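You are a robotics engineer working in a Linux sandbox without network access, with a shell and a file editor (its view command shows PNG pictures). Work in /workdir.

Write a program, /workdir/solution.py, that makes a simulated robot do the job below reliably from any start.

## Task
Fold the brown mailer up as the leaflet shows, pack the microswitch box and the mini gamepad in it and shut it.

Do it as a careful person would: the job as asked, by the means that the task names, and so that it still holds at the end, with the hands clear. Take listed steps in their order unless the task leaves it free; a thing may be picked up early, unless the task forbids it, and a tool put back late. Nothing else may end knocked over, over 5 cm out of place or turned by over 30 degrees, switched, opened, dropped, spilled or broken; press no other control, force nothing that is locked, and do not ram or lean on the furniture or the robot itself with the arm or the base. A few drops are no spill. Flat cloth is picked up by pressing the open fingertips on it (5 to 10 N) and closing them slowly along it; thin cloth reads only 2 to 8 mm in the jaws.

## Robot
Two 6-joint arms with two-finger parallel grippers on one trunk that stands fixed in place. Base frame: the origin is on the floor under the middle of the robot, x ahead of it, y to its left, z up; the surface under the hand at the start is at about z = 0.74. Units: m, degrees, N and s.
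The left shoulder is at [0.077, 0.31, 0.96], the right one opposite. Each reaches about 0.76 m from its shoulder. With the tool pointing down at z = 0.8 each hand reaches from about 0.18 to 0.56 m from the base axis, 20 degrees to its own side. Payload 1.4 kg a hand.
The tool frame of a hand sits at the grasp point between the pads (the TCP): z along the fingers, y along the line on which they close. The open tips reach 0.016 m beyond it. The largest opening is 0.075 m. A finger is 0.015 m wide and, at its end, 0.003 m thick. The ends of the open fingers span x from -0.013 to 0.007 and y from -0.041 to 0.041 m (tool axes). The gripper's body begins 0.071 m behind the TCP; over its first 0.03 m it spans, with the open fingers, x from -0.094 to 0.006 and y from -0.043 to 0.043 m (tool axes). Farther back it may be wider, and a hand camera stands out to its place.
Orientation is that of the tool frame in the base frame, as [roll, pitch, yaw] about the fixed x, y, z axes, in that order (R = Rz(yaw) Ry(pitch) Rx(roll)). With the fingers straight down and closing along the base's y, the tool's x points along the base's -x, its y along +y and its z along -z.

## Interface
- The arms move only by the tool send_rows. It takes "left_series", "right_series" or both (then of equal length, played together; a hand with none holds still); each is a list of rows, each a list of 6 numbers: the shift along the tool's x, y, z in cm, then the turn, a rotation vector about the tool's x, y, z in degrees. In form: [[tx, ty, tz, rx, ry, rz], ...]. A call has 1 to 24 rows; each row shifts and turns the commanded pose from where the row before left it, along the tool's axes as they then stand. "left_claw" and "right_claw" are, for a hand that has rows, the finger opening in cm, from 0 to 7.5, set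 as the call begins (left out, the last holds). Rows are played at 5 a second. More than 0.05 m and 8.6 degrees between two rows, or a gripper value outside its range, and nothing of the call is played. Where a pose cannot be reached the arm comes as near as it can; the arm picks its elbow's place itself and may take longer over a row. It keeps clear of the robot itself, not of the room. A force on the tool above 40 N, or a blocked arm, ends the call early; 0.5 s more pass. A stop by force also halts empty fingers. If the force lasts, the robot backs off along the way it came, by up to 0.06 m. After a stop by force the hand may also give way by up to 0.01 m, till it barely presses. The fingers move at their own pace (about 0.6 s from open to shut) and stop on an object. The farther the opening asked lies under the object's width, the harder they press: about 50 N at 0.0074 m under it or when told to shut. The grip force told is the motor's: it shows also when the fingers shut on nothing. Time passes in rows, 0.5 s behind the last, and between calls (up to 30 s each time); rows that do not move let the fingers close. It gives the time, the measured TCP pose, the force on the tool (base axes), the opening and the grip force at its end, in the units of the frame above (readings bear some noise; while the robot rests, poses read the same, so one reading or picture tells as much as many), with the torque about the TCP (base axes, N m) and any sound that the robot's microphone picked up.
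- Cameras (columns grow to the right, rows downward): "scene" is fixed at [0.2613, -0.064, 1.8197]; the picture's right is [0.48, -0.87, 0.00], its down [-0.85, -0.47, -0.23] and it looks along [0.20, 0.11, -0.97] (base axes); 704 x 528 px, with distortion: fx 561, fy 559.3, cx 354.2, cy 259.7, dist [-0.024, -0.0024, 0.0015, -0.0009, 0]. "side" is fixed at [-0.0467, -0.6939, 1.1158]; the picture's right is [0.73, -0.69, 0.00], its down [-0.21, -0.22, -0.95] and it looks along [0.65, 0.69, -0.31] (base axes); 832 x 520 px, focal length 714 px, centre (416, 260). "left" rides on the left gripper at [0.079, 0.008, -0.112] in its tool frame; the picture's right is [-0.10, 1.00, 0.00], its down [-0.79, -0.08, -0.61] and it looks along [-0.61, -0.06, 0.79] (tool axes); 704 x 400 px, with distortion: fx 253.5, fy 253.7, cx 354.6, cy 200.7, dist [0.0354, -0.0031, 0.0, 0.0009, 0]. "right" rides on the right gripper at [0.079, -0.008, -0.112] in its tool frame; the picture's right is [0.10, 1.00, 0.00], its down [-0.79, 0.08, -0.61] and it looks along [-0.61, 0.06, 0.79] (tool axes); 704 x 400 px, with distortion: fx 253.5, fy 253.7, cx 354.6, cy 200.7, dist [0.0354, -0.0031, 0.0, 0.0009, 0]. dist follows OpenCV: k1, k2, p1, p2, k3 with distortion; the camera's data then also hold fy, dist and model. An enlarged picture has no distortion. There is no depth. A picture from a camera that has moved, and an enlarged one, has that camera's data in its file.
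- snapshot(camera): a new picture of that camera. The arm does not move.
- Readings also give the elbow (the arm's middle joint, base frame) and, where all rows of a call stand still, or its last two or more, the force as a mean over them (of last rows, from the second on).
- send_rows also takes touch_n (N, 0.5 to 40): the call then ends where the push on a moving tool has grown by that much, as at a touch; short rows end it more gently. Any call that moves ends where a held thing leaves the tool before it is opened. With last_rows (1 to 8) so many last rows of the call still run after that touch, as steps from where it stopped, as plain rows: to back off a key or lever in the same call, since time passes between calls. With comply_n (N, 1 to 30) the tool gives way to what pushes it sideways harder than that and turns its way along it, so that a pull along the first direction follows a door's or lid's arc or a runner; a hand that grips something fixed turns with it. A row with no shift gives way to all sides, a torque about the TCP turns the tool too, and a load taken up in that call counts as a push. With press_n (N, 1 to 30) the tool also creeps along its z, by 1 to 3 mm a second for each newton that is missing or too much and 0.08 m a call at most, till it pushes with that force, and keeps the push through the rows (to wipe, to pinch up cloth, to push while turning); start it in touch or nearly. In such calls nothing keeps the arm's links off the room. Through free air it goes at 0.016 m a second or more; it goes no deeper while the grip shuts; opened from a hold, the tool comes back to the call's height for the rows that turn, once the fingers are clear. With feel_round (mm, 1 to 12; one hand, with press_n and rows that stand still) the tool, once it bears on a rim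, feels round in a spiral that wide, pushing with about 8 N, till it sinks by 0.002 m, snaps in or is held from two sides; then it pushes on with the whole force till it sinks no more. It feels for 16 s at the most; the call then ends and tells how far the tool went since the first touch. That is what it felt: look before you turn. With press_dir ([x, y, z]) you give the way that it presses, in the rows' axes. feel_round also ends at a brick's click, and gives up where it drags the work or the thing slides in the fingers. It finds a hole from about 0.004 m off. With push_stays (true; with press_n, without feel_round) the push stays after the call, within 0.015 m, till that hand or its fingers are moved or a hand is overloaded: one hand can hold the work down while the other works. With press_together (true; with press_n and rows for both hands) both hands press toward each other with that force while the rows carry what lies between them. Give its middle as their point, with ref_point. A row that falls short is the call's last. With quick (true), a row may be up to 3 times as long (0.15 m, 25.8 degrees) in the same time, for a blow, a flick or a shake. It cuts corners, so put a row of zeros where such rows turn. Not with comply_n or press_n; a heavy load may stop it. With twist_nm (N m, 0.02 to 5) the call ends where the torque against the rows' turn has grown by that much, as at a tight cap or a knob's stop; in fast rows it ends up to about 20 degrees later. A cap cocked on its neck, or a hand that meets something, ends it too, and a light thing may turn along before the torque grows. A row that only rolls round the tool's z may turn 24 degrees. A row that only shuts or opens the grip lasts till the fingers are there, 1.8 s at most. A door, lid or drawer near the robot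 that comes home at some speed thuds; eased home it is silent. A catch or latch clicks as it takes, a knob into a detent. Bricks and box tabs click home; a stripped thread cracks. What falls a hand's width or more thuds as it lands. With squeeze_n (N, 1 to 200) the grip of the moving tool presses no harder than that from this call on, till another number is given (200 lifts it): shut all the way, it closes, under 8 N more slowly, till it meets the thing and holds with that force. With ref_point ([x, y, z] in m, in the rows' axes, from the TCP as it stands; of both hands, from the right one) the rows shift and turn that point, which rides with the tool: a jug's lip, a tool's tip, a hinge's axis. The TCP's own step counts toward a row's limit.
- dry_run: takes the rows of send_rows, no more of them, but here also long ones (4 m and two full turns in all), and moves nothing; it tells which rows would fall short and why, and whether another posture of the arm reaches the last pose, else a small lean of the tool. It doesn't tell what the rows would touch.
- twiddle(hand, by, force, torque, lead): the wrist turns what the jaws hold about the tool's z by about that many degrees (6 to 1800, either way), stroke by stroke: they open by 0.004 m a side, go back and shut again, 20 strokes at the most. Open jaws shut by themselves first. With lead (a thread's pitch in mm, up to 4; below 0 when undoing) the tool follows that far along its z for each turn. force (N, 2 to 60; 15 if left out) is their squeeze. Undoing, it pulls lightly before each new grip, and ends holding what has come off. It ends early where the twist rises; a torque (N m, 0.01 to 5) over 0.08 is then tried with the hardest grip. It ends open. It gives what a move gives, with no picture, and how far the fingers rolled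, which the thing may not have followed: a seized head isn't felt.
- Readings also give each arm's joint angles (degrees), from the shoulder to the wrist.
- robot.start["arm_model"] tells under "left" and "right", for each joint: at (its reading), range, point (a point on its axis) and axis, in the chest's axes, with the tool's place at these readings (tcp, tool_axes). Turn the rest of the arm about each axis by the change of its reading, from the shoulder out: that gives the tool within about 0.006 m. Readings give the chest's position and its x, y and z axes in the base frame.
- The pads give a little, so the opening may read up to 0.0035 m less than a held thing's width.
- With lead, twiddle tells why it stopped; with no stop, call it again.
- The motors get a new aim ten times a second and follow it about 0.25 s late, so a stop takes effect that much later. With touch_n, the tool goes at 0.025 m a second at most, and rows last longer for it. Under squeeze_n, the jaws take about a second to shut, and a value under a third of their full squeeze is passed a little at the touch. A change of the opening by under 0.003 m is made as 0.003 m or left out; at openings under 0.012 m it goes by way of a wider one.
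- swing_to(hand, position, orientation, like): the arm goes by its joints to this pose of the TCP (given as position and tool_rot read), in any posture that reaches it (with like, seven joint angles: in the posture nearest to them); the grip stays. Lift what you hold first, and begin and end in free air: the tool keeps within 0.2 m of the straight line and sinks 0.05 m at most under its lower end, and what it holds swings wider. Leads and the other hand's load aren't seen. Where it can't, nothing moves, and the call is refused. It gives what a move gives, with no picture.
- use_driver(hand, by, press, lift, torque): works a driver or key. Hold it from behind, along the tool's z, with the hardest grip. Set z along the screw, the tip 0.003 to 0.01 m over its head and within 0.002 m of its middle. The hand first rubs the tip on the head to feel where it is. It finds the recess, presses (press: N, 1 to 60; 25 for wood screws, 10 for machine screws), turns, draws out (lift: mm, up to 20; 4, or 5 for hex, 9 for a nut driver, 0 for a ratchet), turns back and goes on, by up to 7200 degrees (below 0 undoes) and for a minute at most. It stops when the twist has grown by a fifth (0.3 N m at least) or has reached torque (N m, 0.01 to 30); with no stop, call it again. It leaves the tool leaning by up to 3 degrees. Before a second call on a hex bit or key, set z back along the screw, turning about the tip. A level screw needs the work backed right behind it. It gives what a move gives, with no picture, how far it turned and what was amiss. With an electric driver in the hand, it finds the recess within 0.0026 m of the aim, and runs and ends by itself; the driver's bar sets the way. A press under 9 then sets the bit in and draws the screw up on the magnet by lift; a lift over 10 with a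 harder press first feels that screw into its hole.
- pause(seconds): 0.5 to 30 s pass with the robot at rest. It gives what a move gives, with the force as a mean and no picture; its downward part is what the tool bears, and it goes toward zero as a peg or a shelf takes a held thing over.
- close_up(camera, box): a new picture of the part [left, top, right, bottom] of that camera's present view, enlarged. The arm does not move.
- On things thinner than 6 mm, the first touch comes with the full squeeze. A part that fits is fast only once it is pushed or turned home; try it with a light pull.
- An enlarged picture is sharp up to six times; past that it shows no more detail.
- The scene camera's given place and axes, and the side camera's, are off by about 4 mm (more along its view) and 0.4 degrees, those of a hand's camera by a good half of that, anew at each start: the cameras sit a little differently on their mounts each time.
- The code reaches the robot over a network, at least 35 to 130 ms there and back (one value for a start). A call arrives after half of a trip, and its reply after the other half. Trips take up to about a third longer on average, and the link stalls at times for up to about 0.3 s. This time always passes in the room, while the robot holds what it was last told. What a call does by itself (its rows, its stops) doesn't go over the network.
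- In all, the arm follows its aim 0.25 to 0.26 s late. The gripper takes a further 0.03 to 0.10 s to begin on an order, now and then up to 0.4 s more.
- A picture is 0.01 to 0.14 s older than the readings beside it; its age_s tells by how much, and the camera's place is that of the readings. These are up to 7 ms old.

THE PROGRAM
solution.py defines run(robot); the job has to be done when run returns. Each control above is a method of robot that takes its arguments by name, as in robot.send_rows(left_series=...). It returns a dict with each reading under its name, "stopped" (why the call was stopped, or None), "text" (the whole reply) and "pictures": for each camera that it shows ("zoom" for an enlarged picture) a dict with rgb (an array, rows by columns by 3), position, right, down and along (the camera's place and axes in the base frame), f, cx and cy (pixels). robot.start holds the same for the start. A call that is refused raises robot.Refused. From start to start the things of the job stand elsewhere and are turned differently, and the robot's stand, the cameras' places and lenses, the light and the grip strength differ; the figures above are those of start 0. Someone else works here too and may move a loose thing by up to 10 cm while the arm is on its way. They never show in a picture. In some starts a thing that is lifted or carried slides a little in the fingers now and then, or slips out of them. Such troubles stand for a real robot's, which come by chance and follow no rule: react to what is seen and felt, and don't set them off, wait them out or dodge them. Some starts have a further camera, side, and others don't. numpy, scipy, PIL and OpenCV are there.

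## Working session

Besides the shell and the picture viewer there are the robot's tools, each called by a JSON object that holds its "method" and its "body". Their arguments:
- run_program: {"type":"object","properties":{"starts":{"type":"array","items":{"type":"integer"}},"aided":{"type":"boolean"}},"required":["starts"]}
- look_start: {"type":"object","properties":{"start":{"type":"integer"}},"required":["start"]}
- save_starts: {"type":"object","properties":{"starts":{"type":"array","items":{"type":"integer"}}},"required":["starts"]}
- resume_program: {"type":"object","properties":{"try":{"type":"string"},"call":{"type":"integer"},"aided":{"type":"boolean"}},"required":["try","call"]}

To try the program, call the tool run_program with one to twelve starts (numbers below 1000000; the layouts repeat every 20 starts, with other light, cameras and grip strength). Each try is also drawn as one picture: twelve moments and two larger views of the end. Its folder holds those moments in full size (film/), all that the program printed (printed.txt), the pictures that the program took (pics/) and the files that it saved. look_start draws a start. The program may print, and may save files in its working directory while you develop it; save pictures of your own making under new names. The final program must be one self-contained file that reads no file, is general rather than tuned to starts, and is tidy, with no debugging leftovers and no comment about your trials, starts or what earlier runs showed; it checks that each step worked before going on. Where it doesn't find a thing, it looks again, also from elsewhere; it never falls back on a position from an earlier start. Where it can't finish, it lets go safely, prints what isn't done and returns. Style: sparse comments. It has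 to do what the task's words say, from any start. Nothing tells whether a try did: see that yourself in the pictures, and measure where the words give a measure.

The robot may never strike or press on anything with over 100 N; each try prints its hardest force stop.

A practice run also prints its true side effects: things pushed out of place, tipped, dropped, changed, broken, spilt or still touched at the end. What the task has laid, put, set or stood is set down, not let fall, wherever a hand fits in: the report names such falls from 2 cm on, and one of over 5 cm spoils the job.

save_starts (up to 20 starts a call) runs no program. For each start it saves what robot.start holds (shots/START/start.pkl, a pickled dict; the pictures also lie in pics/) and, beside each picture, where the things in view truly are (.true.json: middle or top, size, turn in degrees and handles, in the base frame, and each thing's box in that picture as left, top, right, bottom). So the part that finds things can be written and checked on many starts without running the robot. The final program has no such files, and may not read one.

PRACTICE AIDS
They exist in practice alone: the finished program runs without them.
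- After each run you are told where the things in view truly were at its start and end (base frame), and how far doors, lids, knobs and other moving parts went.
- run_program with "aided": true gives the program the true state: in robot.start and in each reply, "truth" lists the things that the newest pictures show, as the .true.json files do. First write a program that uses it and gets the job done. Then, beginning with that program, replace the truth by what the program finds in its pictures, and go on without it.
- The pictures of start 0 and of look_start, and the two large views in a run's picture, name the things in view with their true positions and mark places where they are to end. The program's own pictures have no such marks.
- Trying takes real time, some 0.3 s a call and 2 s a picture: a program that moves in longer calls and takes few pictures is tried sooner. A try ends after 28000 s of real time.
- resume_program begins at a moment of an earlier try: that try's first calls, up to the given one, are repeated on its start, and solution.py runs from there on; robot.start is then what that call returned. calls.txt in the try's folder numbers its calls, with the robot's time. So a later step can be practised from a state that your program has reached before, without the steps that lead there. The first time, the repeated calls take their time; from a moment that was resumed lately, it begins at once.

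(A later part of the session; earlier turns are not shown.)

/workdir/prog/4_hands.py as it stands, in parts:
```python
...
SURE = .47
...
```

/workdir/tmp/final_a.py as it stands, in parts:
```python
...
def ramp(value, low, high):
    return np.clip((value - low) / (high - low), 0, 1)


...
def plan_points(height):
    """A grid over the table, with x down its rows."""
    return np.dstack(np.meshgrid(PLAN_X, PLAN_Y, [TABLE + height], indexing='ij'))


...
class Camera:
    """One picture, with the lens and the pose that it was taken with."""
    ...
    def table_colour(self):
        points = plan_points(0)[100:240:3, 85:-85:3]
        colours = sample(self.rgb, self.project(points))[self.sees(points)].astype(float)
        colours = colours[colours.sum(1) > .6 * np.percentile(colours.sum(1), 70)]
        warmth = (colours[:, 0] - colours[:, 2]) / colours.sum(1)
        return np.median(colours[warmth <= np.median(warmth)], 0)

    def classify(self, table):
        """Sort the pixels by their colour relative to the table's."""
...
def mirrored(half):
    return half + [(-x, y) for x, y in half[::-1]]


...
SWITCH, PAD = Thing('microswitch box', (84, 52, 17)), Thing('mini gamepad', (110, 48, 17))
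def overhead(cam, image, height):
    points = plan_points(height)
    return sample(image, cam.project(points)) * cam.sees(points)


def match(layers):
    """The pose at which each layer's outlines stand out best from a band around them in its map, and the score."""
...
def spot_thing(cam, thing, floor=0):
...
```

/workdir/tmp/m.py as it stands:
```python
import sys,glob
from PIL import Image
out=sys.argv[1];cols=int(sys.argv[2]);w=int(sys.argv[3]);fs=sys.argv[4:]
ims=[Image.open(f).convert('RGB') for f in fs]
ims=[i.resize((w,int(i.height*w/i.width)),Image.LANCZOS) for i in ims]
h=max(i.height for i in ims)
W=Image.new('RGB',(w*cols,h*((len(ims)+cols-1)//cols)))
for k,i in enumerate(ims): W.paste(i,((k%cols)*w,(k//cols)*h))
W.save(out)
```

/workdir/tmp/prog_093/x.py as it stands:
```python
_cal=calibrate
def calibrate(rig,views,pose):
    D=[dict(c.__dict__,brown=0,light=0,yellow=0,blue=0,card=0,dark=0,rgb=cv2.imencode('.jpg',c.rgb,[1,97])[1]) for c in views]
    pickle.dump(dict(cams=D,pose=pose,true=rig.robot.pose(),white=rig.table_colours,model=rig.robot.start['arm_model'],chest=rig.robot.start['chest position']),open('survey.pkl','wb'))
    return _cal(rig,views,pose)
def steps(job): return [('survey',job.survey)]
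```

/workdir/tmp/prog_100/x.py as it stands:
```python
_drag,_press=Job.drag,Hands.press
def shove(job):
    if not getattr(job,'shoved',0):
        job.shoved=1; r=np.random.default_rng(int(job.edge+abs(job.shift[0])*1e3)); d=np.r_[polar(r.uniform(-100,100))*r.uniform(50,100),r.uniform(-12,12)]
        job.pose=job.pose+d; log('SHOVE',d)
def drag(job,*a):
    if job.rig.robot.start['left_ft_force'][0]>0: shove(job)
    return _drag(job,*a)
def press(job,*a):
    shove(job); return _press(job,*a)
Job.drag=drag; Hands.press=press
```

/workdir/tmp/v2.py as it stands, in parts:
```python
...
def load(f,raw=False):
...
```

```bash
cd /workdir; cat prog/1_rig.py prog/2_model.py
```

```text
"""Fold the mailer, pack the microswitch box and the gamepad in it, and shut it.

Units are mm, degrees and N. The mailer's frame lies on the table under the middle of
its base, with x to the right and y toward the lid; its pose is (x, y, yaw).
"""
import re
from collections import namedtuple
from contextlib import suppress
from itertools import cycle

import cv2
import numpy as np
from scipy.optimize import least_squares
from scipy.spatial.transform import Rotation

TABLE = 740
SQUARE = -90
HANDS = ('left', 'right')
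SIDE = {'left': -1, 'right': 1}
OTHER = {'left': 'right', 'right': 'left'}
TIP = np.array([0., 0, 16])
ZERO = np.zeros(3)
DOWN = np.diag([-1., 1, -1])
CELL = 2
PLAN_X, PLAN_Y = np.arange(100., 720, CELL), np.arange(-620., 620, CELL)

Command = namedtuple('Command', 'position R roll margin')


class Failed(Exception):
    pass


def turn(vector):
    """Rotation matrix of a rotation vector."""
    return cv2.Rodrigues(np.radians(np.asarray(vector, float)))[0]


def turn_of(R):
    return Rotation.from_matrix(R).as_rotvec(degrees=True)


def about_x(angle):
    return turn([angle, 0, 0])


def about_z(angle):
    return turn([0, 0, angle])


def polar(angle):
    return np.array([np.cos(np.radians(angle)), np.sin(np.radians(angle))])


def bearing(vector):
    return np.degrees(np.arctan2(vector[1], vector[0]))


def wrap(angle, period=360):
    return (angle + period / 2) % period - period / 2


def unit(vector):
    return vector / (np.linalg.norm(vector, axis=-1, keepdims=True) + 1e-9)


def ramp(value, low, high):
    return np.clip((value - low) / (high - low), 0, 1)


def sample(image, uv):
    uv = np.asarray(uv, 'f4')
    return cv2.remap(image, uv[..., 0].copy(), uv[..., 1].copy(), cv2.INTER_LINEAR, borderMode=cv2.BORDER_REPLICATE)


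def plan_points(height):
    """A grid over the table, with x down its rows."""
    return np.dstack(np.meshgrid(PLAN_X, PLAN_Y, [TABLE + height], indexing='ij'))


def tool(heading, toward=0, lean=0):
    """Fingers down, gripper body toward `heading`, tips leaning toward `toward` (degrees left of +y)."""
    way = about_z(toward) @ [0, 1, 0]
    return turn(np.cross([0, 0, -1], way) * lean) @ about_z(heading + 90) @ DOWN


def spin_between(start, end):
    """The turn from one command to the next; the long way round where the wrist has to roll that way."""
    spin = turn_of(start.R.T @ end.R)
    return spin * (1 - 360 / np.linalg.norm(spin)) if spin[2] * (end.roll - start.roll) < -90 * 90 else spin


def jaw(R, width, side, x=0, z=16):
    """A point of the tool on that finger which lies toward `side`."""
    return np.array([x, np.sign(R[:, 1] @ side) * width / 2, z])


class Arm:
    """Kinematics of one arm, and how its true pose differs from its readings."""
    JOINTS = [0, 1, 3, 4, 5, 6]
    # degrees per N m: what the servos yield, and what bends beyond the encoders
    SERVO = np.degrees(1 / np.array([80, 80, 80, 11, 11, 11.]))
    FLEX = np.array([.04, .04, .04, .8, .9, .6])
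    MOST_STRAIN = 9.5
    # joint offsets, camera mount (shift, turn), arm mount (shift, turn)
    SPREAD = np.repeat([.8, 3, 2, .25, 15, .6], 3)

    def __init__(self, model, chest):
        self.at, self.limits, points, axes = (np.array(model[key], float)[self.JOINTS]
                                              for key in ('at', 'range', 'point', 'axis'))
        self.points, self.axes = 1e3 * (points + chest), unit(axes)
        self.tcp = 1e3 * (np.array(model['tcp']) + chest)
        u, _, v = np.linalg.svd(np.array(model['tool_axes']).T)
        self.R = u @ v
        self.side = -np.sign(self.points[0, 1])
        self.error = np.zeros(18)
        self.home = self.inverse(np.array([400, self.points[0, 1], 800]), DOWN)[0]

    def forward(self, q):
        R, t, points, axes = np.eye(3), ZERO, [], []
        for point, axis, angle in zip(self.points, self.axes, q - self.at):
            points.append(R @ point + t)
            axes.append(R @ axis)
            Q = turn(axis * angle)
            R, t = R @ Q, t + R @ (point - Q @ point)
        return R @ self.tcp + t, R @ self.R, np.array(points), np.array(axes)

    def inverse(self, p, R):
        """Joint angles for a pose, and their distance from the limits (negative if out of reach)."""
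        swing = bearing(p - 190 * R[:, 2] - self.points[0])
        roll = wrap(swing - bearing(-R[:, 0]))
        q = np.array([self.side * swing, 35, 90, 40, 90, np.clip(self.side * roll, -100, 100)])
        for _ in range(40):
            a, A, points, axes = self.forward(q)
            miss = np.r_[p - a, 200 * np.radians(turn_of(R @ A.T))]
            if np.linalg.norm(miss) < .1:
                return q, np.abs(q[:, None] - self.limits).min()
            J = np.vstack([np.cross(axes, a - points).T, 200 * axes.T])
            step = np.degrees(np.linalg.solve(J.T @ J + 20 * np.eye(6), J.T @ miss))
            q = np.clip(q + step * min(1, 25 / np.abs(step).max()), *self.limits.T)
        return q, -np.linalg.norm(miss)

    def sag(self, q):
        p, R, points, axes = self.forward(q)
        weights = [(1, 10, points[2]), (2, 10, points[2:4].mean(0)), (3, 4.5, points[4]),
                   (4, 4, points[5]), (5, 7, p - R @ [20, 0, 130])]
        torque = sum(-w * np.cross(axes, at - points)[:, 2] * (np.arange(6) <= k) for k, w, at in weights)
        return self.FLEX * (torque / 1e3 - [0, 9, 5, .3, 0, 0])

    def true_pose(self, q, error=None, sag=None):
        e = self.error if error is None else error
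        p, R = self.forward(q + e[:6] + (self.sag(q) if sag is None else sag))[:2]
        Q = turn(e[15:])
        return self.points[0] + Q @ (p - self.points[0]) + e[12:15], Q @ R

    def home_miss(self, error):
        """How far from its reading these errors put the hand in the middle of its range, where it is off by little."""
        return self.true_pose(self.home, error)[0] - self.forward(self.home)[0]

    def command(self, point, R, force=ZERO, at=TIP):
        """The pose to command so that the tool's point `at` truly lies on `point` and pushes with `force`."""
        Q = turn(self.error[15:]).T
        point = self.points[0] + Q @ (point - self.error[12:15] - self.points[0])
        q, margin = self.inverse(point - Q @ R @ at, Q @ R)
        _, _, points, axes = self.forward(q)
        strain = np.cross(axes, point - points) @ force / 1e3 * (self.SERVO + self.FLEX)
        q = q - self.error[:6] - self.sag(q) + strain * min(1, self.MOST_STRAIN / (np.abs(strain).max() + 1e-9))
        if margin >= 0:
            margin = min((q - self.limits[:, 0]).min(), (self.limits[:, 1] - q).min())
        return Command(*self.forward(q)[:2], self.side * q[5], margin)


class Camera:
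    """One picture, with the lens and the pose that it was taken with."""

    def __init__(self, name, data):
        self.name, self.rgb = name, np.asarray(data['rgb'])
        self.position = 1e3 * np.array(data['position'], float)
        self.axes = np.column_stack([data['right'], data['down'], data['along']])
        self.focal = np.array([data['f'], data.get('fy') or data['f']])
        self.centre = np.array([data['cx'], data['cy']])
        self.dist = np.zeros(5) if data.get('dist') is None else np.array(data['dist'], float)
        self.size = np.array(self.rgb.shape[1::-1])

    def table_colour(self):
        points = plan_points(0)[100:240:3, 85:-85:3]
        colours = sample(self.rgb, self.project(points))[self.sees(points)].astype(float)
        colours = colours[colours.sum(1) > .6 * np.percentile(colours.sum(1), 70)]
        warmth = (colours[:, 0] - colours[:, 2]) / colours.sum(1)
        return np.median(colours[warmth <= np.median(warmth)], 0)

    def classify(self, table):
        """Sort the pixels by their colour relative to the table's."""
        r, g, b = cv2.split(cv2.GaussianBlur((self.rgb / table).astype('f4'), (0, 0), .7))
        total = r + g + b + .2
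        self.light, self.brown = np.log(total / 3.2), (r - b) / total
        self.yellow, self.blue = ramp((g - b) / total, .16, .21), ramp(self.brown, -.04, -.09)
        warm = ramp(self.brown, .06, .11)
        self.card, self.dark = warm * (1 - self.yellow), (1 - warm) * ramp(self.light, -.6, -.85)

    def posed(self, position, axes):
        other = Camera.__new__(Camera)
        other.__dict__.update(self.__dict__, position=position, axes=axes)
        return other

    def nudged(self, error):
        return self.posed(self.position + error[:3], turn(error[3:]) @ self.axes)

    def depth(self, points):
        return (points - self.position) @ self.axes[:, 2]

    def sees(self, points):
        uv = self.project(points)
        return (self.depth(points) > 30) & (uv > 3).all(-1) & (uv < self.size - 4).all(-1)

    def project(self, points):
        d = (points - self.position) @ self.axes
        x, y = (np.clip(d[..., k] / np.maximum(d[..., 2], 1), -3, 3) for k in (0, 1))
        k1, k2, p1, p2, k3 = self.dist
        r = np.minimum(x * x + y * y, 4)
        bent = [x * k + 2 * p1 * x * y + p2 * (r + 2 * x * x), y * k + p1 * (r + 2 * y * y) + 2 * p2 * x * y]
        return np.stack(bent, -1) * self.focal + self.centre


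class Rig:
    """The robot, with moves and pictures in true coordinates."""

    def __init__(self, robot):
        self.robot = robot
        self.last = robot.start
        chest = np.array(self.last['chest position'])
        self.arms = {h: Arm(self.last['arm_model'][h], chest) for h in HANDS}
        self.aim = {h: self.reading(h) for h in HANDS}
        self.scene = Camera('scene', self.last['pictures']['scene'])
        self.scene_error = np.zeros(6)
        self.table_colours = {}
        self.clicks = 0

    def reading(self, hand):
        R = Rotation.from_euler('xyz', self.last[hand + '_tool_rot'], degrees=True).as_matrix()
        return Command(1e3 * np.array(self.last[hand + '_position']), R, SIDE[hand] * self.joints(hand)[5], 0)

    def joints(self, hand):
        return np.array(self.last[hand + '_joint angles'], float)[Arm.JOINTS]

    def bent_joints(self, hand):
        q = self.joints(hand)
        strain = np.clip(self.arms[hand].inverse(*self.aim[hand][:2])[0] - q, -15, 15)
        return q - strain * Arm.FLEX / Arm.SERVO

    def pose(self, hand):
        return self.arms[hand].true_pose(self.bent_joints(hand))

    def tip(self, hand, at=TIP):
        p, R = self.pose(hand)
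        return p + R @ at

    def width(self, hand):
        return 1e3 * self.last[hand + '_width']

    def rows(self, ways, step, swing):
        """Rows for each hand, and for each row the number of the waypoint that it leads to."""
        rows, leads_to = {h: [] for h in ways}, []
        now = {h: self.aim[h] for h in ways}
        for i in range(max(map(len, ways.values()))):
            goal = {h: way[min(i, len(way) - 1)] for h, way in ways.items()}
            shift = {h: goal[h].position - now[h].position for h in ways}
            spin = {h: spin_between(now[h], goal[h]) for h in ways}
            n = max(max(np.linalg.norm(shift[h]) / step, np.linalg.norm(spin[h]) / swing) for h in ways)
            n = max(1, int(np.ceil(n)))
            for h in ways:
                for k in range(n):
                    R = now[h].R @ turn(spin[h] * k / n)
                    rows[h].append([float(v) for v in (*(R.T @ shift[h] / n / 10), *(spin[h] / n))])
            leads_to += [i] * n
            now = goal
        return rows, leads_to

    def move(self, ways, step=35, swing=8, claws=None, **options):
        """Play each hand's list of commands, all hands together."""
        for hand, way in ways.items():
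            if any(command.margin < 0 for command in way):
                raise Failed(f'the {hand} hand cannot reach its place')
        rows, leads_to = self.rows(ways, step, swing)
        options.update({h + '_claw': mm / 10 for h, mm in (claws or {}).items()})
        for i in range(0, len(leads_to), 24):
            try:
                self.last = self.robot.send_rows(**{h + '_series': r[i:i + 24] for h, r in rows.items()}, **options)
            except self.robot.Refused as refusal:
                raise Failed(f'a move was refused: {refusal}')
            text = self.last['text']
            self.clicks += len(re.findall('heard:.*click', text))
            if self.last['stopped'] or 'out of reach' in text:
                self.aim.update({h: self.reading(h) for h in ways})
                lost = re.search(r'row (\d+).*left the tool', text)
                if not lost:
                    raise Failed('an arm was stopped on its way')
                done = leads_to[min(i + int(lost.group(1)), len(leads_to)) - 1]
                return self.move({h: way[min(done, len(way) - 1):] for h, way in ways.items()}, step, swing)
        self.aim.update({h: way[-1] for h, way in ways.items()})

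    def can(self, hand, *way):
        rows = {hand + '_series': self.rows({hand: way}, np.inf, np.inf)[0][hand]}
        return all(command.margin >= 0 for command in way) and 'fall short' not in self.robot.dry_run(**rows)['text']

    def settle(self, hand):
        """Command a hand to where it is, which ends its push and makes its aim known again."""
        self.aim[hand] = self.reading(hand)
        with suppress(self.robot.Refused):
            self.last = self.robot.swing_to(hand=hand, position=self.last[hand + '_position'],
                                            orientation=self.last[hand + '_tool_rot'], like=self.last[hand + '_joint angles'])

    def grip(self, hand, width, **options):
        self.move({hand: [self.aim[hand]] * 2}, claws={hand: width}, **options)

    def wait(self, seconds):
        self.last = self.robot.pause(seconds=seconds)

    def raw_picture(self, name, centre=None, span=None):
        """A camera's picture as reported; of the scene camera, enlarged to `span` around `centre` if given."""
        if centre is None:
            cam = Camera(name, self.robot.snapshot(camera=name)['pictures'][name])
        else:
            size = self.scene.size
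            half = size / 2 * min(1, span * self.scene.focal[0] / self.scene.depth(centre) / size[1])
            middle = np.clip(self.scene.project(centre), half, size - half)
            box = [int(v) for v in (*(middle - half), *(middle + half))]
            cam = Camera(name, self.robot.close_up(camera=name, box=box)['pictures']['zoom'])
        if name in HANDS:
            p, R = self.reading(name)[:2]
            cam.mount = R.T @ (cam.position - p), R.T @ cam.axes
            cam.joints = self.bent_joints(name)
            cam.sag = self.arms[name].sag(cam.joints)
        if name not in self.table_colours:
            self.table_colours[name] = cam.table_colour()
        cam.classify(self.table_colours[name])
        return cam

    def corrected(self, cam, error=None):
        if cam.name not in HANDS:
            return cam.nudged(self.scene_error if error is None else error)
        arm = self.arms[cam.name]
        e = arm.error if error is None else error
        p, R = arm.true_pose(cam.joints, e, cam.sag)
        return cam.posed(p + R @ (cam.mount[0] + e[6:9]), R @ turn(e[9:12]) @ cam.mount[1])

    def picture(self, name, centre=None, span=None):
        return self.corrected(self.raw_picture(name, centre, span))
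def arc(x, y, radius, angles):
    return [tuple((x, y) + radius * polar(a)) for a in angles]


def mirrored(half):
    return half + [(-x, y) for x, y in half[::-1]]


Panel = namedtuple('Panel', 'parent pivot axis outline')
BACK, WALL_TOP, LID_END, TUCK_END = 51.5, 110.6, 209.8, 263.5
EAR_X, WING_X, INNER_X = 84.8, 76.7, 154.1


def blank():
    """The die-cut blank. Base and back wall both hinge on the table, as either may be the one that lies flat."""
    panels = {
        'base': (None, (0, BACK), (-1, 0), mirrored([(88.2, -BACK), (88.2, BACK)])),
        'front': ('base', (0, -BACK), (-1, 0),
                  mirrored(arc(0, -WALL_TOP, 11, (70, 35, 0)) + [(85.5, -WALL_TOP), (85.5, -BACK)])),
        'back': (None, (0, BACK), (1, 0), mirrored([(85.5, BACK), (85.5, WALL_TOP)])),
        'lid': ('back', (0, WALL_TOP), (1, 0), mirrored([(78, WALL_TOP), (78, LID_END)])),
        'tuck': ('lid', (0, LID_END), (1, 0), mirrored([(72, LID_END)] + arc(50, TUCK_END - 22, 22, (0, 30, 60, 90))))}
    ear = [(EAR_X, 55), (128.5, 55), (132.5, 59), (132.5, 93.5), (108, 107.5), (EAR_X, 107.5)]
    wing = [(WING_X, 113), (90, 116), (104, 126), (127, 156), (127, 187), (78, 203.5), (WING_X, 203.5)]
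    inner = [(INNER_X, 48.5), (211.5, 46), (211.5, 8), (214, 8)]
    for side, s in SIDE.items():
        for name, parent, outline in (
                ('front ear', 'front', [(x, -y) for x, y in ear]),
                ('back ear', 'back', ear),
                ('wing', 'lid', wing),
                ('outer', 'base', [(88.2, -53), (147.4, -53), (147.4, 53), (88.2, 53)]),
                ('top', f'{side} outer', [(147.4, -48.5), (INNER_X, -48.5), (INNER_X, 48.5), (147.4, 48.5)]),
                ('inner', f'{side} top', inner + [(x, -y) for x, y in inner[::-1]])):
            panels[f'{side} {name}'] = parent, (s * outline[0][0], 0), (0, -s), [(s * x, y) for x, y in outline]
    return {name: Panel(parent, np.array([*pivot, 1.5]), np.array([*axis, 0.]), np.array(outline, 'f4'))
            for name, (parent, pivot, axis, outline) in panels.items()}


PANELS = blank()


def fold(angles):
    """Each panel's turn and shift from the flat blank, for these hinge angles."""
    frames = {None: (np.eye(3), ZERO)}
    for name, panel in PANELS.items():
        Q, (R, t) = turn(panel.axis * angles.get(name, 0)), frames[panel.parent]
        frames[name] = R @ Q, t + R @ (panel.pivot - Q @ panel.pivot)
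    return frames


def on(name, angles, spot, z=1.5):
    R, t = fold(angles)[name]
    return R @ [*spot, z] + t


def placed(pose, points):
    return np.asarray(points, float) @ about_z(pose[2]).T + [pose[0], pose[1], TABLE]


class Touch(namedtuple('Touch', 'point R force at', defaults=(ZERO, TIP))):
    """The tool's point `at` on `point` of the mailer's frame, turned to R and pushing with `force`."""

    def beside(self, *shift):
        return Touch(np.add(self.point, shift), self.R, ZERO, self.at)

    def pushing(self, *force):
        return self._replace(force=np.array(force, float))

    def leaning_out(self, crease, angle):
        """The same hold on a wall that leans outward from its crease at y = `crease`."""
        Q, pivot = about_x(-np.sign(crease) * angle), np.array([0, crease, 1.5])
        return self._replace(point=pivot + Q @ (self.point - pivot), R=Q @ self.R)


def finger_skin():
    points = []
    for z in np.arange(16, -62, -2.):
        edge = np.interp(-z, [-16, 3, 22, 35, 48], [-6, -25, -45, -60, -94])
        thickness = np.interp(-z, [-16, 10, 45, 62], [2, 7, 23, 25])
        for x in np.linspace(edge, 6, int((6 - edge) / 3) + 2):
            points += [(x, 0, z), (x, thickness * np.interp(x, [-94, -40, 6], [.3, .8, 1]), z)]
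    return np.array(points)


FINGER = finger_skin()


def contact(name, angles, spot, R, moment=0, width=0, side=None):
    """Where the fingers, with their tip over `spot`, first meet a panel's outer face, and the push for a hinge moment."""
    panel, (Q, t) = PANELS[name], fold(angles)[name]
    signs = (1, -1) if side is None else (np.sign(R[:, 1] @ side),)
    skin = np.concatenate([(FINGER + [0, width / 2, 0]) * [1, s, 1] for s in signs])
    flat = (skin - TIP - [0, np.mean(signs) * width / 2, 0]) @ R.T @ Q + [*spot, 0]
    k = next(k for k in np.argsort(-flat[:, 2])
             if cv2.pointPolygonTest(panel.outline, flat[k, :2].tolist(), False) >= 0)
    lever = abs(np.cross(flat[k] - panel.pivot, panel.axis)[2])
    return Touch(Q @ [*flat[k, :2], 0] + t, R, Q[:, 2] * moment / max(lever, 15), skin[k])


def blend(table, u):
    """The row of a table for the value u of its first column."""
    first, *others = zip(*table)
    return [np.interp(u, first, column) for column in others]
```

```bash
cd /workdir; ls runs/101_start139 | head -20; ls runs/101_start139/pics | tail -12; tail -25 runs/101_start139/log.txt | cut -c1-220; ls tmp/*.py; cat tmp/looks.py
```

```text
calls.txt
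ck_111.pkl
ck_127.pkl
ck_135.pkl
ck_140.pkl
ck_151.pkl
ck_162.pkl
ck_172.pkl
ck_183.pkl
ck_194.pkl
ck_220.pkl
ck_249.pkl
ck_259.pkl
ck_288.pkl
ck_305.pkl
ck_315.pkl
ck_321.pkl
ck_53.pkl
ck_54.pkl
ck_88.pkl
551_scene.json
551_scene.png
552_left.json
552_left.png
553_right.json
553_right.png
560_zoom.json
560_zoom.png
561_left.json
561_left.png
562_right.json
562_right.png
   packed? scene 0.00 689 29
   packed? left 0.00 689 29
   packed? right 0.00 689 29
MISHAP the left hand cannot reach its place [('counted', 1880), ('pack', 1500), ('put_aside', 1470)]
  see 463 recover (398 1 -118) q0.31 e(1 0 0) 
  see 466 pack (398 1 -118) q0.31 e(1 0 0) 
   packed? scene 0.00 689 29
   packed? left 0.00 689 29
   packed? right 0.00 689 29
MISHAP the left hand cannot reach its place [('counted', 1880), ('pack', 1500), ('put_aside', 1470)]
  see 482 recover (398 2 -118) q0.31 e(1 0 0) 
  see 485 pack (398 2 -118) q0.31 e(1 0 0) 
   packed? scene 0.00 689 29
   packed? left 0.00 689 29
   packed? right 0.00 689 29
MISHAP the left hand cannot reach its place [('counted', 1880), ('pack', 1500), ('put_aside', 1470)]
  see 501 recover (398 1 -118) q0.32 e(1 0 0) 
  see 504 pack (398 1 -118) q0.31 e(1 0 0) 
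   packed? scene 0.00 689 29
   packed? left 0.00 689 29
   packed? right 0.00 689 29
MISHAP the left hand cannot reach its place [('counted', 1880), ('pack', 1500), ('put_aside', 1470)]
  see 520 recover (398 1 -118) q0.31 e(2 0 0) 
ERR Failed('the left hand cannot reach its place') [('<lambda>', 1885), ('carry_out', 1764), ('pack_both', 1735), ('insist', 1881), ('insist', 998)]
end back=90 front=90 LBE=89 LFE=89 LI=88 LO=90 LT=91 RBE=89 RFE=89 RI=89 RO=90 RT=91 |398 2 -118
tmp/3_old.py
tmp/c1.py
tmp/c51.py
tmp/c52.py
tmp/c53.py
tmp/c54.py
tmp/cal.py
tmp/cal2.py
tmp/ck.py
tmp/clr.py
tmp/dry.py
tmp/final_a.py
tmp/geo.py
tmp/geo2.py
tmp/ikt.py
tmp/lk.py
tmp/looks.py
tmp/m.py
tmp/opt.py
tmp/r1.py
tmp/r2.py
tmp/r3.py
tmp/r5.py
tmp/reach.py
tmp/rect.py
tmp/rect2.py
tmp/scan_pin.py
tmp/scan_pin2.py
tmp/st.py
tmp/t.py
tmp/top.py
tmp/v0.py
tmp/v1.py
tmp/v10.py
tmp/v2.py
tmp/v3.py
tmp/v4.py
tmp/v5.py
tmp/v6.py
tmp/v7.py
tmp/v8.py
tmp/v9.py
# looks.py run call[,call] [cams] -> tmp/a.png
import sys,pickle,glob,cv2,numpy as np
d=glob.glob(f'/workdir/runs/{int(sys.argv[1]):03d}_*')[0]; rows=[]
for n in sys.argv[2].split(','):
    f=sorted(f for f in glob.glob(d+'/look_*.pkl') if int(f[-7:-4])<=int(n))[-1]; L=pickle.load(open(f,'rb')); r=[]
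    for c in L['cams']:
        im=cv2.imdecode(c['rgb'],1)[...,::-1]; r.append(cv2.resize(im,(int(im.shape[1]*340/im.shape[0]),340),interpolation=cv2.INTER_AREA))
    rows.append(np.hstack(r))
w=max(r.shape[1] for r in rows); cv2.imwrite('/workdir/tmp/a.png',np.vstack([np.pad(r,((0,0),(0,w-r.shape[1]),(0,0))) for r in rows]))
```

```bash
cd /workdir; cat tmp/dry.py | head -80; cat prog/x.py
```

```text
# offline run of solution.py (aided build) with an ideal robot. usage: dry.py [edge=250] [from=step] [to=step]
import sys,os,pickle,traceback
os.chdir('/tmp'); O=dict(a.split('=') for a in sys.argv[1:])
exec(compile(open('/workdir/solution.py').read(),'solution.py','exec'))
from scipy.spatial import cKDTree
log=lambda *a:None; st=pickle.load(open('/workdir/shots/7/start.pkl','rb'))
def seg(a,b,r):
    a,b=np.array(a,float),np.array(b,float); n=int(np.linalg.norm(b-a)/max(4,r*.5))+2
    return np.c_[np.linspace(a,b,n),np.full(n,r)]
def cloud(arm,tcp,R,w):
    F=FINGER[::3]; F=np.r_[F+[0,w/2,0],(F+[0,w/2,0])*[1,-1,1]]
    P={'finger':np.c_[F,np.zeros(len(F))],'body':np.array([(x,y,z,0) for x in np.linspace(-94,6,10) for y in np.linspace(-1,1,9)*max(40,w/2+23) for z in (-62,-80)]),
       'motor':seg((-44,0,-100),(-44,0,-175),30),'cam':np.r_[seg((-15,0,-105),(70,0,-118),9),[[85,0,-118,24]]]}
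    P={k:np.c_[v[:,:3]@R.T+tcp,v[:,3]] for k,v in P.items()}
    q,m=arm.inverse(tcp,R); _,_,pts,ax=arm.forward(q); c=tcp+R@[-44,0,-166]; out=ax[4]*np.sign(ax[4]@(pts[4]-c))
    P['j5']=np.r_[seg(c+out*40,c+out*70,34),seg(c+out*60,pts[3]+out*30,28)]; P['j4']=seg(pts[3]-ax[3]*20,pts[3]+ax[3]*20,36); P['fore']=seg(pts[3],pts[2],38)
    return P,m
GRID={}
for n,p in PANELS.items():
    P=p.outline; g=np.stack(np.meshgrid(np.arange(P[:,0].min(),P[:,0].max(),4),np.arange(P[:,1].min(),P[:,1].max(),4)),-1).reshape(-1,2)
    g=g[[cv2.pointPolygonTest(P,(float(a),float(b)),False)>=0 for a,b in g]]; GRID[n]=np.r_[np.c_[g,np.full(len(g),1.5)],RIM[OWNER==list(PANELS).index(n)][::2]+[0,0,1.5]]
class Fake:
    start=dict(st,truth=[],text=''); Refused=Exception; n=0
    T={'mailer leaflet':{'centre':[(float(O.get('edge',250))+592)/1e3]}}
    def show(s,*a): return ''
    def __getattr__(s,k): return lambda **a:dict(Fake.start,pictures={},stopped=None)
class C2(Command): pass
cmd=Arm.command
def command(s,point,R,force=ZERO,at=TIP):
    c=C2(*cmd(s,point,R,force,at)); c.true=(point-R@at,R); c.args=(point,R,force,at); return c
Arm.command=command
import glob
ERRS=[pickle.load(open(sorted(glob.glob(d+'/ck_*.pkl'))[0],'rb'))['err'] for d in glob.glob('/workdir/runs/093*')+glob.glob('/workdir/runs/089*')]
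TRUE={}; W={'left':0,'right':0}; OUT={}; ON=[False]; LAST=[None]
def names(): return [(f.name,f.lineno) for f in traceback.extract_stack() if f.filename=='solution.py']
def warn(key,v):
    k=('/'.join(f'{n}:{l}' for n,l in names() if n not in('together','go','fly','<lambda>','<listcomp>','against_backstop','insist','bring',*[f.__name__ for f in STAGES.values()])),key); OUT[k]=min(OUT.get(k,1e9),v)
def move(s,ways,step=0,swing=0,claws=None,**o):
    W.update(claws or {}); free=any(n in('fly','rest','station') for n,_ in names())
    if ON[0] and free:
        T=fold(job.angles); K={n:cKDTree(placed(job.pose,X@T[n][0].T+T[n][1])) for n,X in GRID.items()}
    for i in range(max(map(len,ways.values()))):
        old=dict(TRUE)
        for h,w in ways.items():
            x=w[min(i,len(w)-1)]; s.aim[h]=x
            if hasattr(x,'true'): TRUE[h]=x.true
            if 'audit' in O and ON[0] and hasattr(x,'args') and x.margin<22:
                A=s.arms[h]; ms=[]
                for E in ERRS:
                    A.error=E[h]
                    for d in ((-10,0,0),(12,0,0),(0,12,0),(0,-12,0)): ms.append(cmd(A,x.args[0]+d,*x.args[1:]).margin)
                A.error=np.zeros(18)
                if min(ms)<3: warn(f'{h[0]} p{i} AUDIT nominal {x.margin:.0f} bad {np.mean(np.array(ms)<0):.2f} q{A.inverse(*x[:2])[0].round()}',min(ms))
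            if x.margin<5 and ON[0]: warn(f'{h[0]} p{i} margin',x.margin)
        if len(TRUE)==2 and len(old)==2 and ON[0]:
            C={h:cloud(s.arms[h],*s.aim[h][:2],W[h])[0] for h in TRUE}
            best=min(((np.linalg.norm(a[:,None,:3]-b[None,:,:3],axis=2)-a[:,None,3]-b[None,:,3]).min(),k,l) for k,a in C['left'].items() for l,b in C['right'].items() for a,b in [(a[::5] if len(a)>200 else a,b[::5] if len(b)>200 else b)])
            if best[0]<30: warn('CMD arms %s-%s'%best[1:],best[0])
            for u in ((.25,.5,.75,1) if free else (1,)):
                C={}
                for h in TRUE:
                    p=old[h][0]+u*(TRUE[h][0]-old[h][0]); R=old[h][1]@turn(u*turn_of(old[h][1].T@TRUE[h][1])); C[h],m=cloud(s.arms[h],p,R,W[h])
                    if h not in ways: continue
                    if m<2 and u<1: warn(f'{h[0]} p{i} via',m)
                    for k,v in C[h].items():
                        if k!='finger' and (v[:,2]-v[:,3]).min()<TABLE+10: warn(f'{h[0]} {k} table',(v[:,2]-v[:,3]).min()-TABLE)
                        d=np.hypot(np.maximum(v[:,0]-150,0),np.maximum(v[:,2]-TABLE-175,0))-v[:,3]
                        if d.min()<5: warn(f'{h[0]} {k} chest',d.min())
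                        if free and (k!='finger' or u in(.25,.5,.75)):
                            for n,t in K.items():
                                d=(t.query(v[:,:3],distance_upper_bound=60)[0]-v[:,3]).min()-1.5
                                if d<(8 if k!='finger' else 3): warn(f'{h[0]} p{i} {k}-{abbr(n)}',d)
                best=min(((np.linalg.norm(a[:,None,:3]-b[None,:,:3],axis=2)-a[:,None,3]-b[None,:,3]).min(),k,l) for k,a in C['left'].items() for l,b in C['right'].items() for a,b in [(a[::5] if len(a)>200 else a,b[::5] if len(b)>200 else b)])
                if best[0]<15: warn('arms %s-%s'%best[1:],best[0])
Rig.move=move; Rig.can=lambda s,h,*c:c[0].position[0]>222; Rig.settle=lambda s,h:0; Rig.pose=lambda s,h:TRUE.get(h,s.aim[h][:2]); Rig.width=lambda s,h:W[h]
def look(s,*a):
    if s.holder: s.attach(s.holder,s.hold.R)
    if sys._getframe(1).f_code.co_name in('pinch_ears','fold_flap') and a!=('front','back') and not s.angle('right outer'): s.angles.update(back=81)
    return [Fake]
Hands.look=look; Hands.pinch=lambda s,h:W.update({h:3}); Hands.together=_together; Hands.insist=_insist; Job.carrying=lambda *a:1; Job.in_tray=lambda s,t,f,c:len(c)>1 and not s.packed.add(t)
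PLAN={(412,-28):('hi','roll1','S0'),(342,53):('roll2','P2'),(330,-89):('stand','P1'),(362,68):('roll1out','S3'),(324,63):('hi','ear','P0'),(344,-3):('wing','S2'),(428,-63):('slide','P3')}
def todo(job):
    if not hasattr(job,'todo'):
        c=1e3*np.array(job.rig.robot.T['brown mailer']['centre'][:2]); job.todo=set(PLAN[min(PLAN,key=lambda k:np.hypot(*(c-k)))]); job.cg=0
    return job.todo
_survey=Job.survey
def survey(job):
    if 'hi' in todo(job): job.surveys=1
    _survey(job)
Job.survey=survey
def lose(job,tag,hand,up):
    if tag not in todo(job): return
    job.todo.discard(tag); log('INJECT',tag); rig=job.rig; a=rig.aim[hand]
    if up and hand not in job.loaded: rig.grip(hand,rig.width(hand)+9)
    elif up: rig.settle(hand); a=rig.aim[hand]; rig.grip(hand,rig.width(hand)+9)
    else: rig.grip(hand,rig.width(hand)+9)
    if up: rig.move({hand:[a._replace(position=a.position+[0,0,up])]},10)
    rig.grip(hand,0); log('   now w%.1f'%rig.width(hand),rig.robot.show(),[(n[:9],t['centre'],t.get('tilt')) for n,t in rig.robot.T.items() if n.startswith('mi')] if tag[0] in 'SP' else '')
_go=Hands.go
def go(job,hand,*way,**k):
    f=sys._getframe(1).f_code.co_name
    if f=='roll' and hand==job.holder and way[-1].force[2]==-16:
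        for tag,up in ((('roll1',0),('roll1out',25)) if hand=='left' and job.angle('right outer')<78 else (('roll2',0),)): lose(job,tag,hand,up)
    if f=='stand_walls':
        _go(job,hand,*way[:4],**k) if 'stand' in todo(job) else 0
        if 'stand' in job.todo: lose(job,'stand',hand,35); way=way[4:]
    if f=='fold_flap' and k.get('trim'): lose(job,'wing' if job.packed else 'ear',job.holder,35)
    _go(job,hand,*way,**k)
Hands.go=go
_slide=Job.slide
def slide(job,goal):
    lose(job,'slide',job.holder,35); _slide(job,goal)
Job.slide=slide
_check=Job.check_grip
def check_grip(job):
    if sys._getframe(1).f_code.co_name=='pack':
        t='S' if job.load.thing is SWITCH else 'P'; x,_,z=job.tip(job.load.hand)
        lose(job,t+('0' if z<60 else '1' if abs(x)>190 else '2' if abs(x)>80 else '3'),job.load.hand,0)
    _check(job)
Job.check_grip=check_grip
```

```bash
cd /workdir; python3 tmp/m.py tmp/a.png 2 704 runs/101_start139/pics/551_scene.png runs/101_start139/pics/560_zoom.png runs/101_start139/pics/552_left.png runs/101_start139/pics/553_right.png; grep -n INJECT -A2 runs/101_start139/log.txt | cut -c1-400
```

```text
218:INJECT S2
219-   now w0.0  [('microswit', [0.248, -0.062, 0.748], 180), ('mini game', [0.364, 0.342, 0.748], 0)]
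220-MISHAP the microswitch box is not in the hand [('counted', 1880), ('pack', 1511), ('check_grip', 1935)]
```

View /workdir/tmp/a.png

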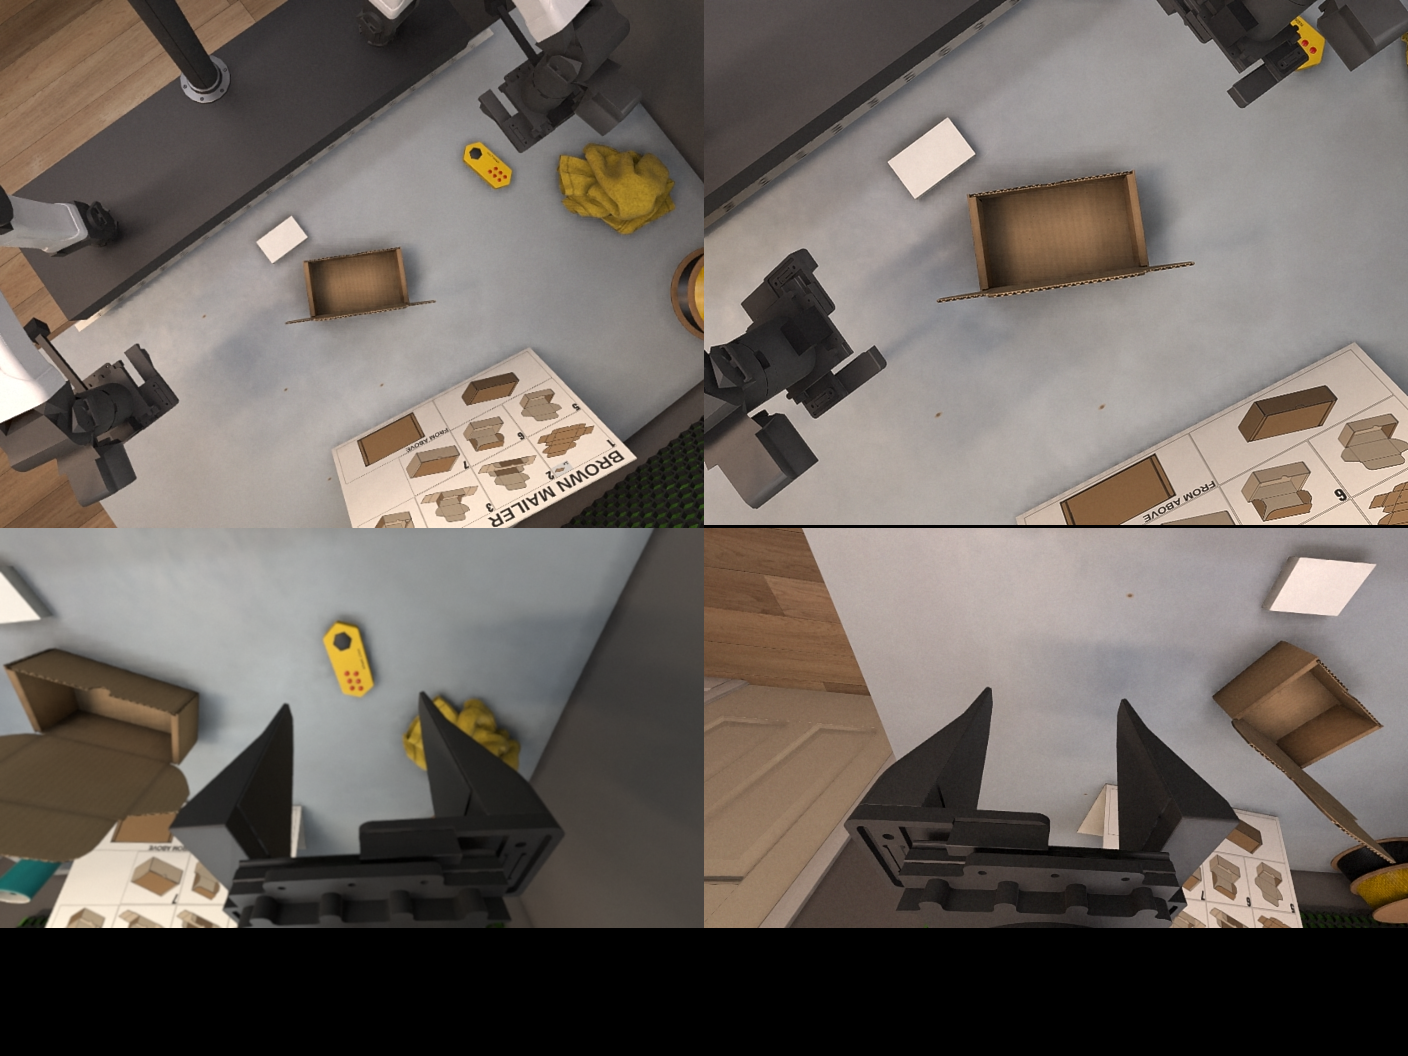

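```bash
cd /workdir; cp -r prog tmp/prog_101; cat > tmp/flip.py <<'E'
import sys,os,pickle,glob,json
os.chdir('/tmp')
src='\n\n'.join(open(f).read() for f in sorted(glob.glob('/workdir/prog/[1-9]_*.py'))); log=lambda *a:None
exec(src)
from PIL import Image
def plain(cam,thing,floor=0,blank=None):
    top=floor+17
    if thing is PAD:
        m=np.minimum(overhead(cam, cam.yellow, floor), overhead(cam, cam.yellow, top)); o=[np.array(mirrored([(41, -24), (55, 0), (41, 24)]))]
    else:
        m=overhead(cam, ramp(cam.light, -.2, .4), top); o=[np.array(mirrored([(42,-26),(42,26)]))]
    if blank is not None:
        d=np.linalg.norm(plan_points(0)[...,:2]-blank,axis=2); m=np.where(d<75,np.median(m[(d>75)&(d<90)]),m).astype('f4')
    return match([(m,o)])
for s in sorted(glob.glob('/workdir/shots/*/start.pkl'),key=lambda s:int(s.split('/')[-2])):
    st=pickle.load(open(s,'rb')); out=[]
    for n in ('scene','left','right'):
        c=Camera(n,st['pictures'][n]); c.classify(c.table_colour())
        for t in (SWITCH,PAD):
            sc,p=spot_thing(c,t); a,pa=plain(c,t); b,pb=plain(c,t,blank=p[:2] if sc>SURE else None)
            out.append('%s %.2f %.2f/%.2f'%(n[0]+t.name[2],sc,a,b)+('(%d %d)'%tuple(pb[:2]) if b>.4 else ''))
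    print(s.split('/')[-2],*out,sep=' | ')
d='/workdir/runs/101_start139/pics/'
for f in ('551_scene','553_right','560_zoom'):
    J=json.load(open(d+f+'.json')); print(J.keys()) if f=='551_scene' else 0
    J['rgb']=np.array(Image.open(d+f+'.png').convert('RGB')); c=Camera(f[4:],J); c.classify(c.table_colour()); print(f,plain(c,SWITCH),spot_thing(c,SWITCH))
E
time python3 tmp/flip.py
```

```text
0 | sc 0.70 0.50/0.50(214 -388) | sn 0.80 0.83/0.53(646 414) | lc 0.00 0.22/0.22 | ln 0.55 0.52/0.52(624 402) | rc 0.62 0.35/0.29 | rn 0.67 0.69/0.52(676 480)
1 | sc 0.73 0.41/0.31 | sn 0.72 0.77/0.54(648 512) | lc 0.00 0.23/0.23 | ln 0.45 0.52/0.52(614 492) | rc 0.64 0.51/0.24 | rn 0.00 0.00/0.00
2 | sc 0.68 0.46/0.46(270 494) | sn 0.33 0.54/0.54(504 428) | lc 0.65 0.40/0.32 | ln 0.68 0.67/0.53(694 522) | rc 0.74 0.39/0.39 | rn 0.00 0.00/0.00
3 | sc 0.52 0.35/0.35 | sn 0.33 0.53/0.53(502 350) | lc 0.50 0.37/0.37 | ln 0.68 0.61/0.50(468 358) | rc 0.67 0.40/0.40(676 -116) | rn 0.67 0.62/0.50(528 384)
4 | sc 0.73 0.45/0.45(396 444) | sn 0.30 0.46/0.46(514 434) | lc 0.73 0.45/0.37 | ln 0.73 0.66/0.49(488 402) | rc 0.57 0.53/0.27 | rn 0.00 0.00/0.00
5 | sc 0.71 0.52/0.52(226 -234) | sn 0.75 0.76/0.59(694 574) | lc 0.00 0.28/0.28 | ln 0.67 0.64/0.56(608 514) | rc 0.72 0.42/0.24 | rn 0.57 0.63/0.50(640 588)
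6 | sc 0.26 0.63/0.63(252 532) | sn 0.76 0.71/0.53(542 506) | lc 0.00 0.27/0.27 | ln 0.31 0.56/0.56(528 500) | rc 0.64 0.32/0.16 | rn 0.80 0.79/0.52(644 580)
7 | sc 0.74 0.47/0.47(214 -312) | sn 0.72 0.80/0.53(606 466) | lc 0.00 0.30/0.30 | ln 0.47 0.55/0.55(608 450) | rc 0.31 0.31/0.31 | rn 0.62 0.59/0.46(676 594)
8 | sc 0.67 0.44/0.44(388 -72) | sn 0.70 0.74/0.54(544 462) | lc 0.07 0.22/0.22 | ln 0.39 0.53/0.53(518 472) | rc 0.65 0.39/0.32 | rn 0.70 0.77/0.52(580 578)
9 | sc 0.65 0.38/0.38 | sn 0.34 0.44/0.44(576 396) | lc 0.22 0.32/0.32 | ln 0.73 0.64/0.51(486 364) | rc 0.70 0.37/0.21 | rn 0.70 0.61/0.53(694 518)
10 | sc 0.76 0.52/0.34 | sn 0.71 0.65/0.56(546 548) | lc 0.00 0.31/0.31 | ln 0.73 0.68/0.55(542 576) | rc 0.65 0.38/0.31 | rn 0.29 0.16/0.16
11 | sc 0.59 0.55/0.55(126 576) | sn 0.34 0.54/0.54(538 546) | lc 0.60 0.45/0.45(692 136) | ln 0.77 0.71/0.60(530 584) | rc 0.75 0.49/0.19 | rn 0.73 0.75/0.08
12 | sc 0.69 0.63/0.63(330 -514) | sn 0.60 0.74/0.65(694 572) | lc 0.00 0.23/0.23 | ln 0.35 0.55/0.55(618 516) | rc 0.50 0.35/0.24 | rn 0.00 0.00/0.00
13 | sc 0.73 0.47/0.47(524 -142) | sn 0.35 0.57/0.57(604 424) | lc 0.74 0.41/0.32 | ln 0.72 0.66/0.53(498 364) | rc 0.71 0.38/0.38 | rn 0.61 0.65/0.57(654 520)
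14 | sc 0.42 0.56/0.56(126 -212) | sn 0.74 0.74/0.56(494 392) | lc 0.64 0.46/0.34 | ln 0.70 0.64/0.47(486 372) | rc 0.68 0.42/0.42(676 -226) | rn 0.03 0.00/0.00
15 | sc 0.75 0.47/0.47(398 -98) | sn 0.32 0.30/0.30 | lc 0.70 0.49/0.31 | ln 0.74 0.67/0.51(494 454) | rc 0.77 0.46/0.44(676 -204) | rn 0.44 0.52/0.52(596 588)
16 | sc 0.64 0.48/0.48(558 -360) | sn 0.69 0.65/0.55(502 408) | lc 0.24 0.29/0.29 | ln 0.73 0.62/0.46(478 406) | rc 0.65 0.36/0.33 | rn 0.73 0.65/0.19
17 | sc 0.68 0.45/0.45(410 546) | sn 0.35 0.53/0.53(596 416) | lc 0.64 0.36/0.32 | ln 0.71 0.61/0.48(598 402) | rc 0.47 0.45/0.45(414 -342) | rn 0.00 0.00/0.00
18 | sc 0.75 0.46/0.46(226 -346) | sn 0.67 0.77/0.53(596 422) | lc 0.00 0.28/0.28 | ln 0.59 0.56/0.56(594 422) | rc 0.74 0.45/0.32 | rn 0.51 0.69/0.48(684 562)
19 | sc 0.00 0.35/0.35 | sn 0.71 0.71/0.44(580 488) | lc 0.59 0.49/0.37 | ln 0.73 0.66/0.51(510 436) | rc 0.72 0.59/0.59(658 -192) | rn 0.76 0.74/0.53(600 584)
dict_keys(['position', 'right', 'down', 'along', 'f', 'cx', 'cy', 'fy', 'dist', 'model', 'age_s'])
551_scene (np.float32(0.78253776), array([258., -60.,  90.])) (np.float32(0.0), array([ 100. , -620. ,  175.5]))
553_right (np.float32(0.8053234), array([250., -72.,  90.])) (np.float32(0.0), array([ 100. , -620. ,  175.5]))
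560_zoom (np.float32(0.81903946), array([258., -60.,  90.])) (np.float32(0.0), array([ 100. , -620. ,  175.5]))
real	2m45.401s
user	2m45.231s
sys	0m0.310s
```

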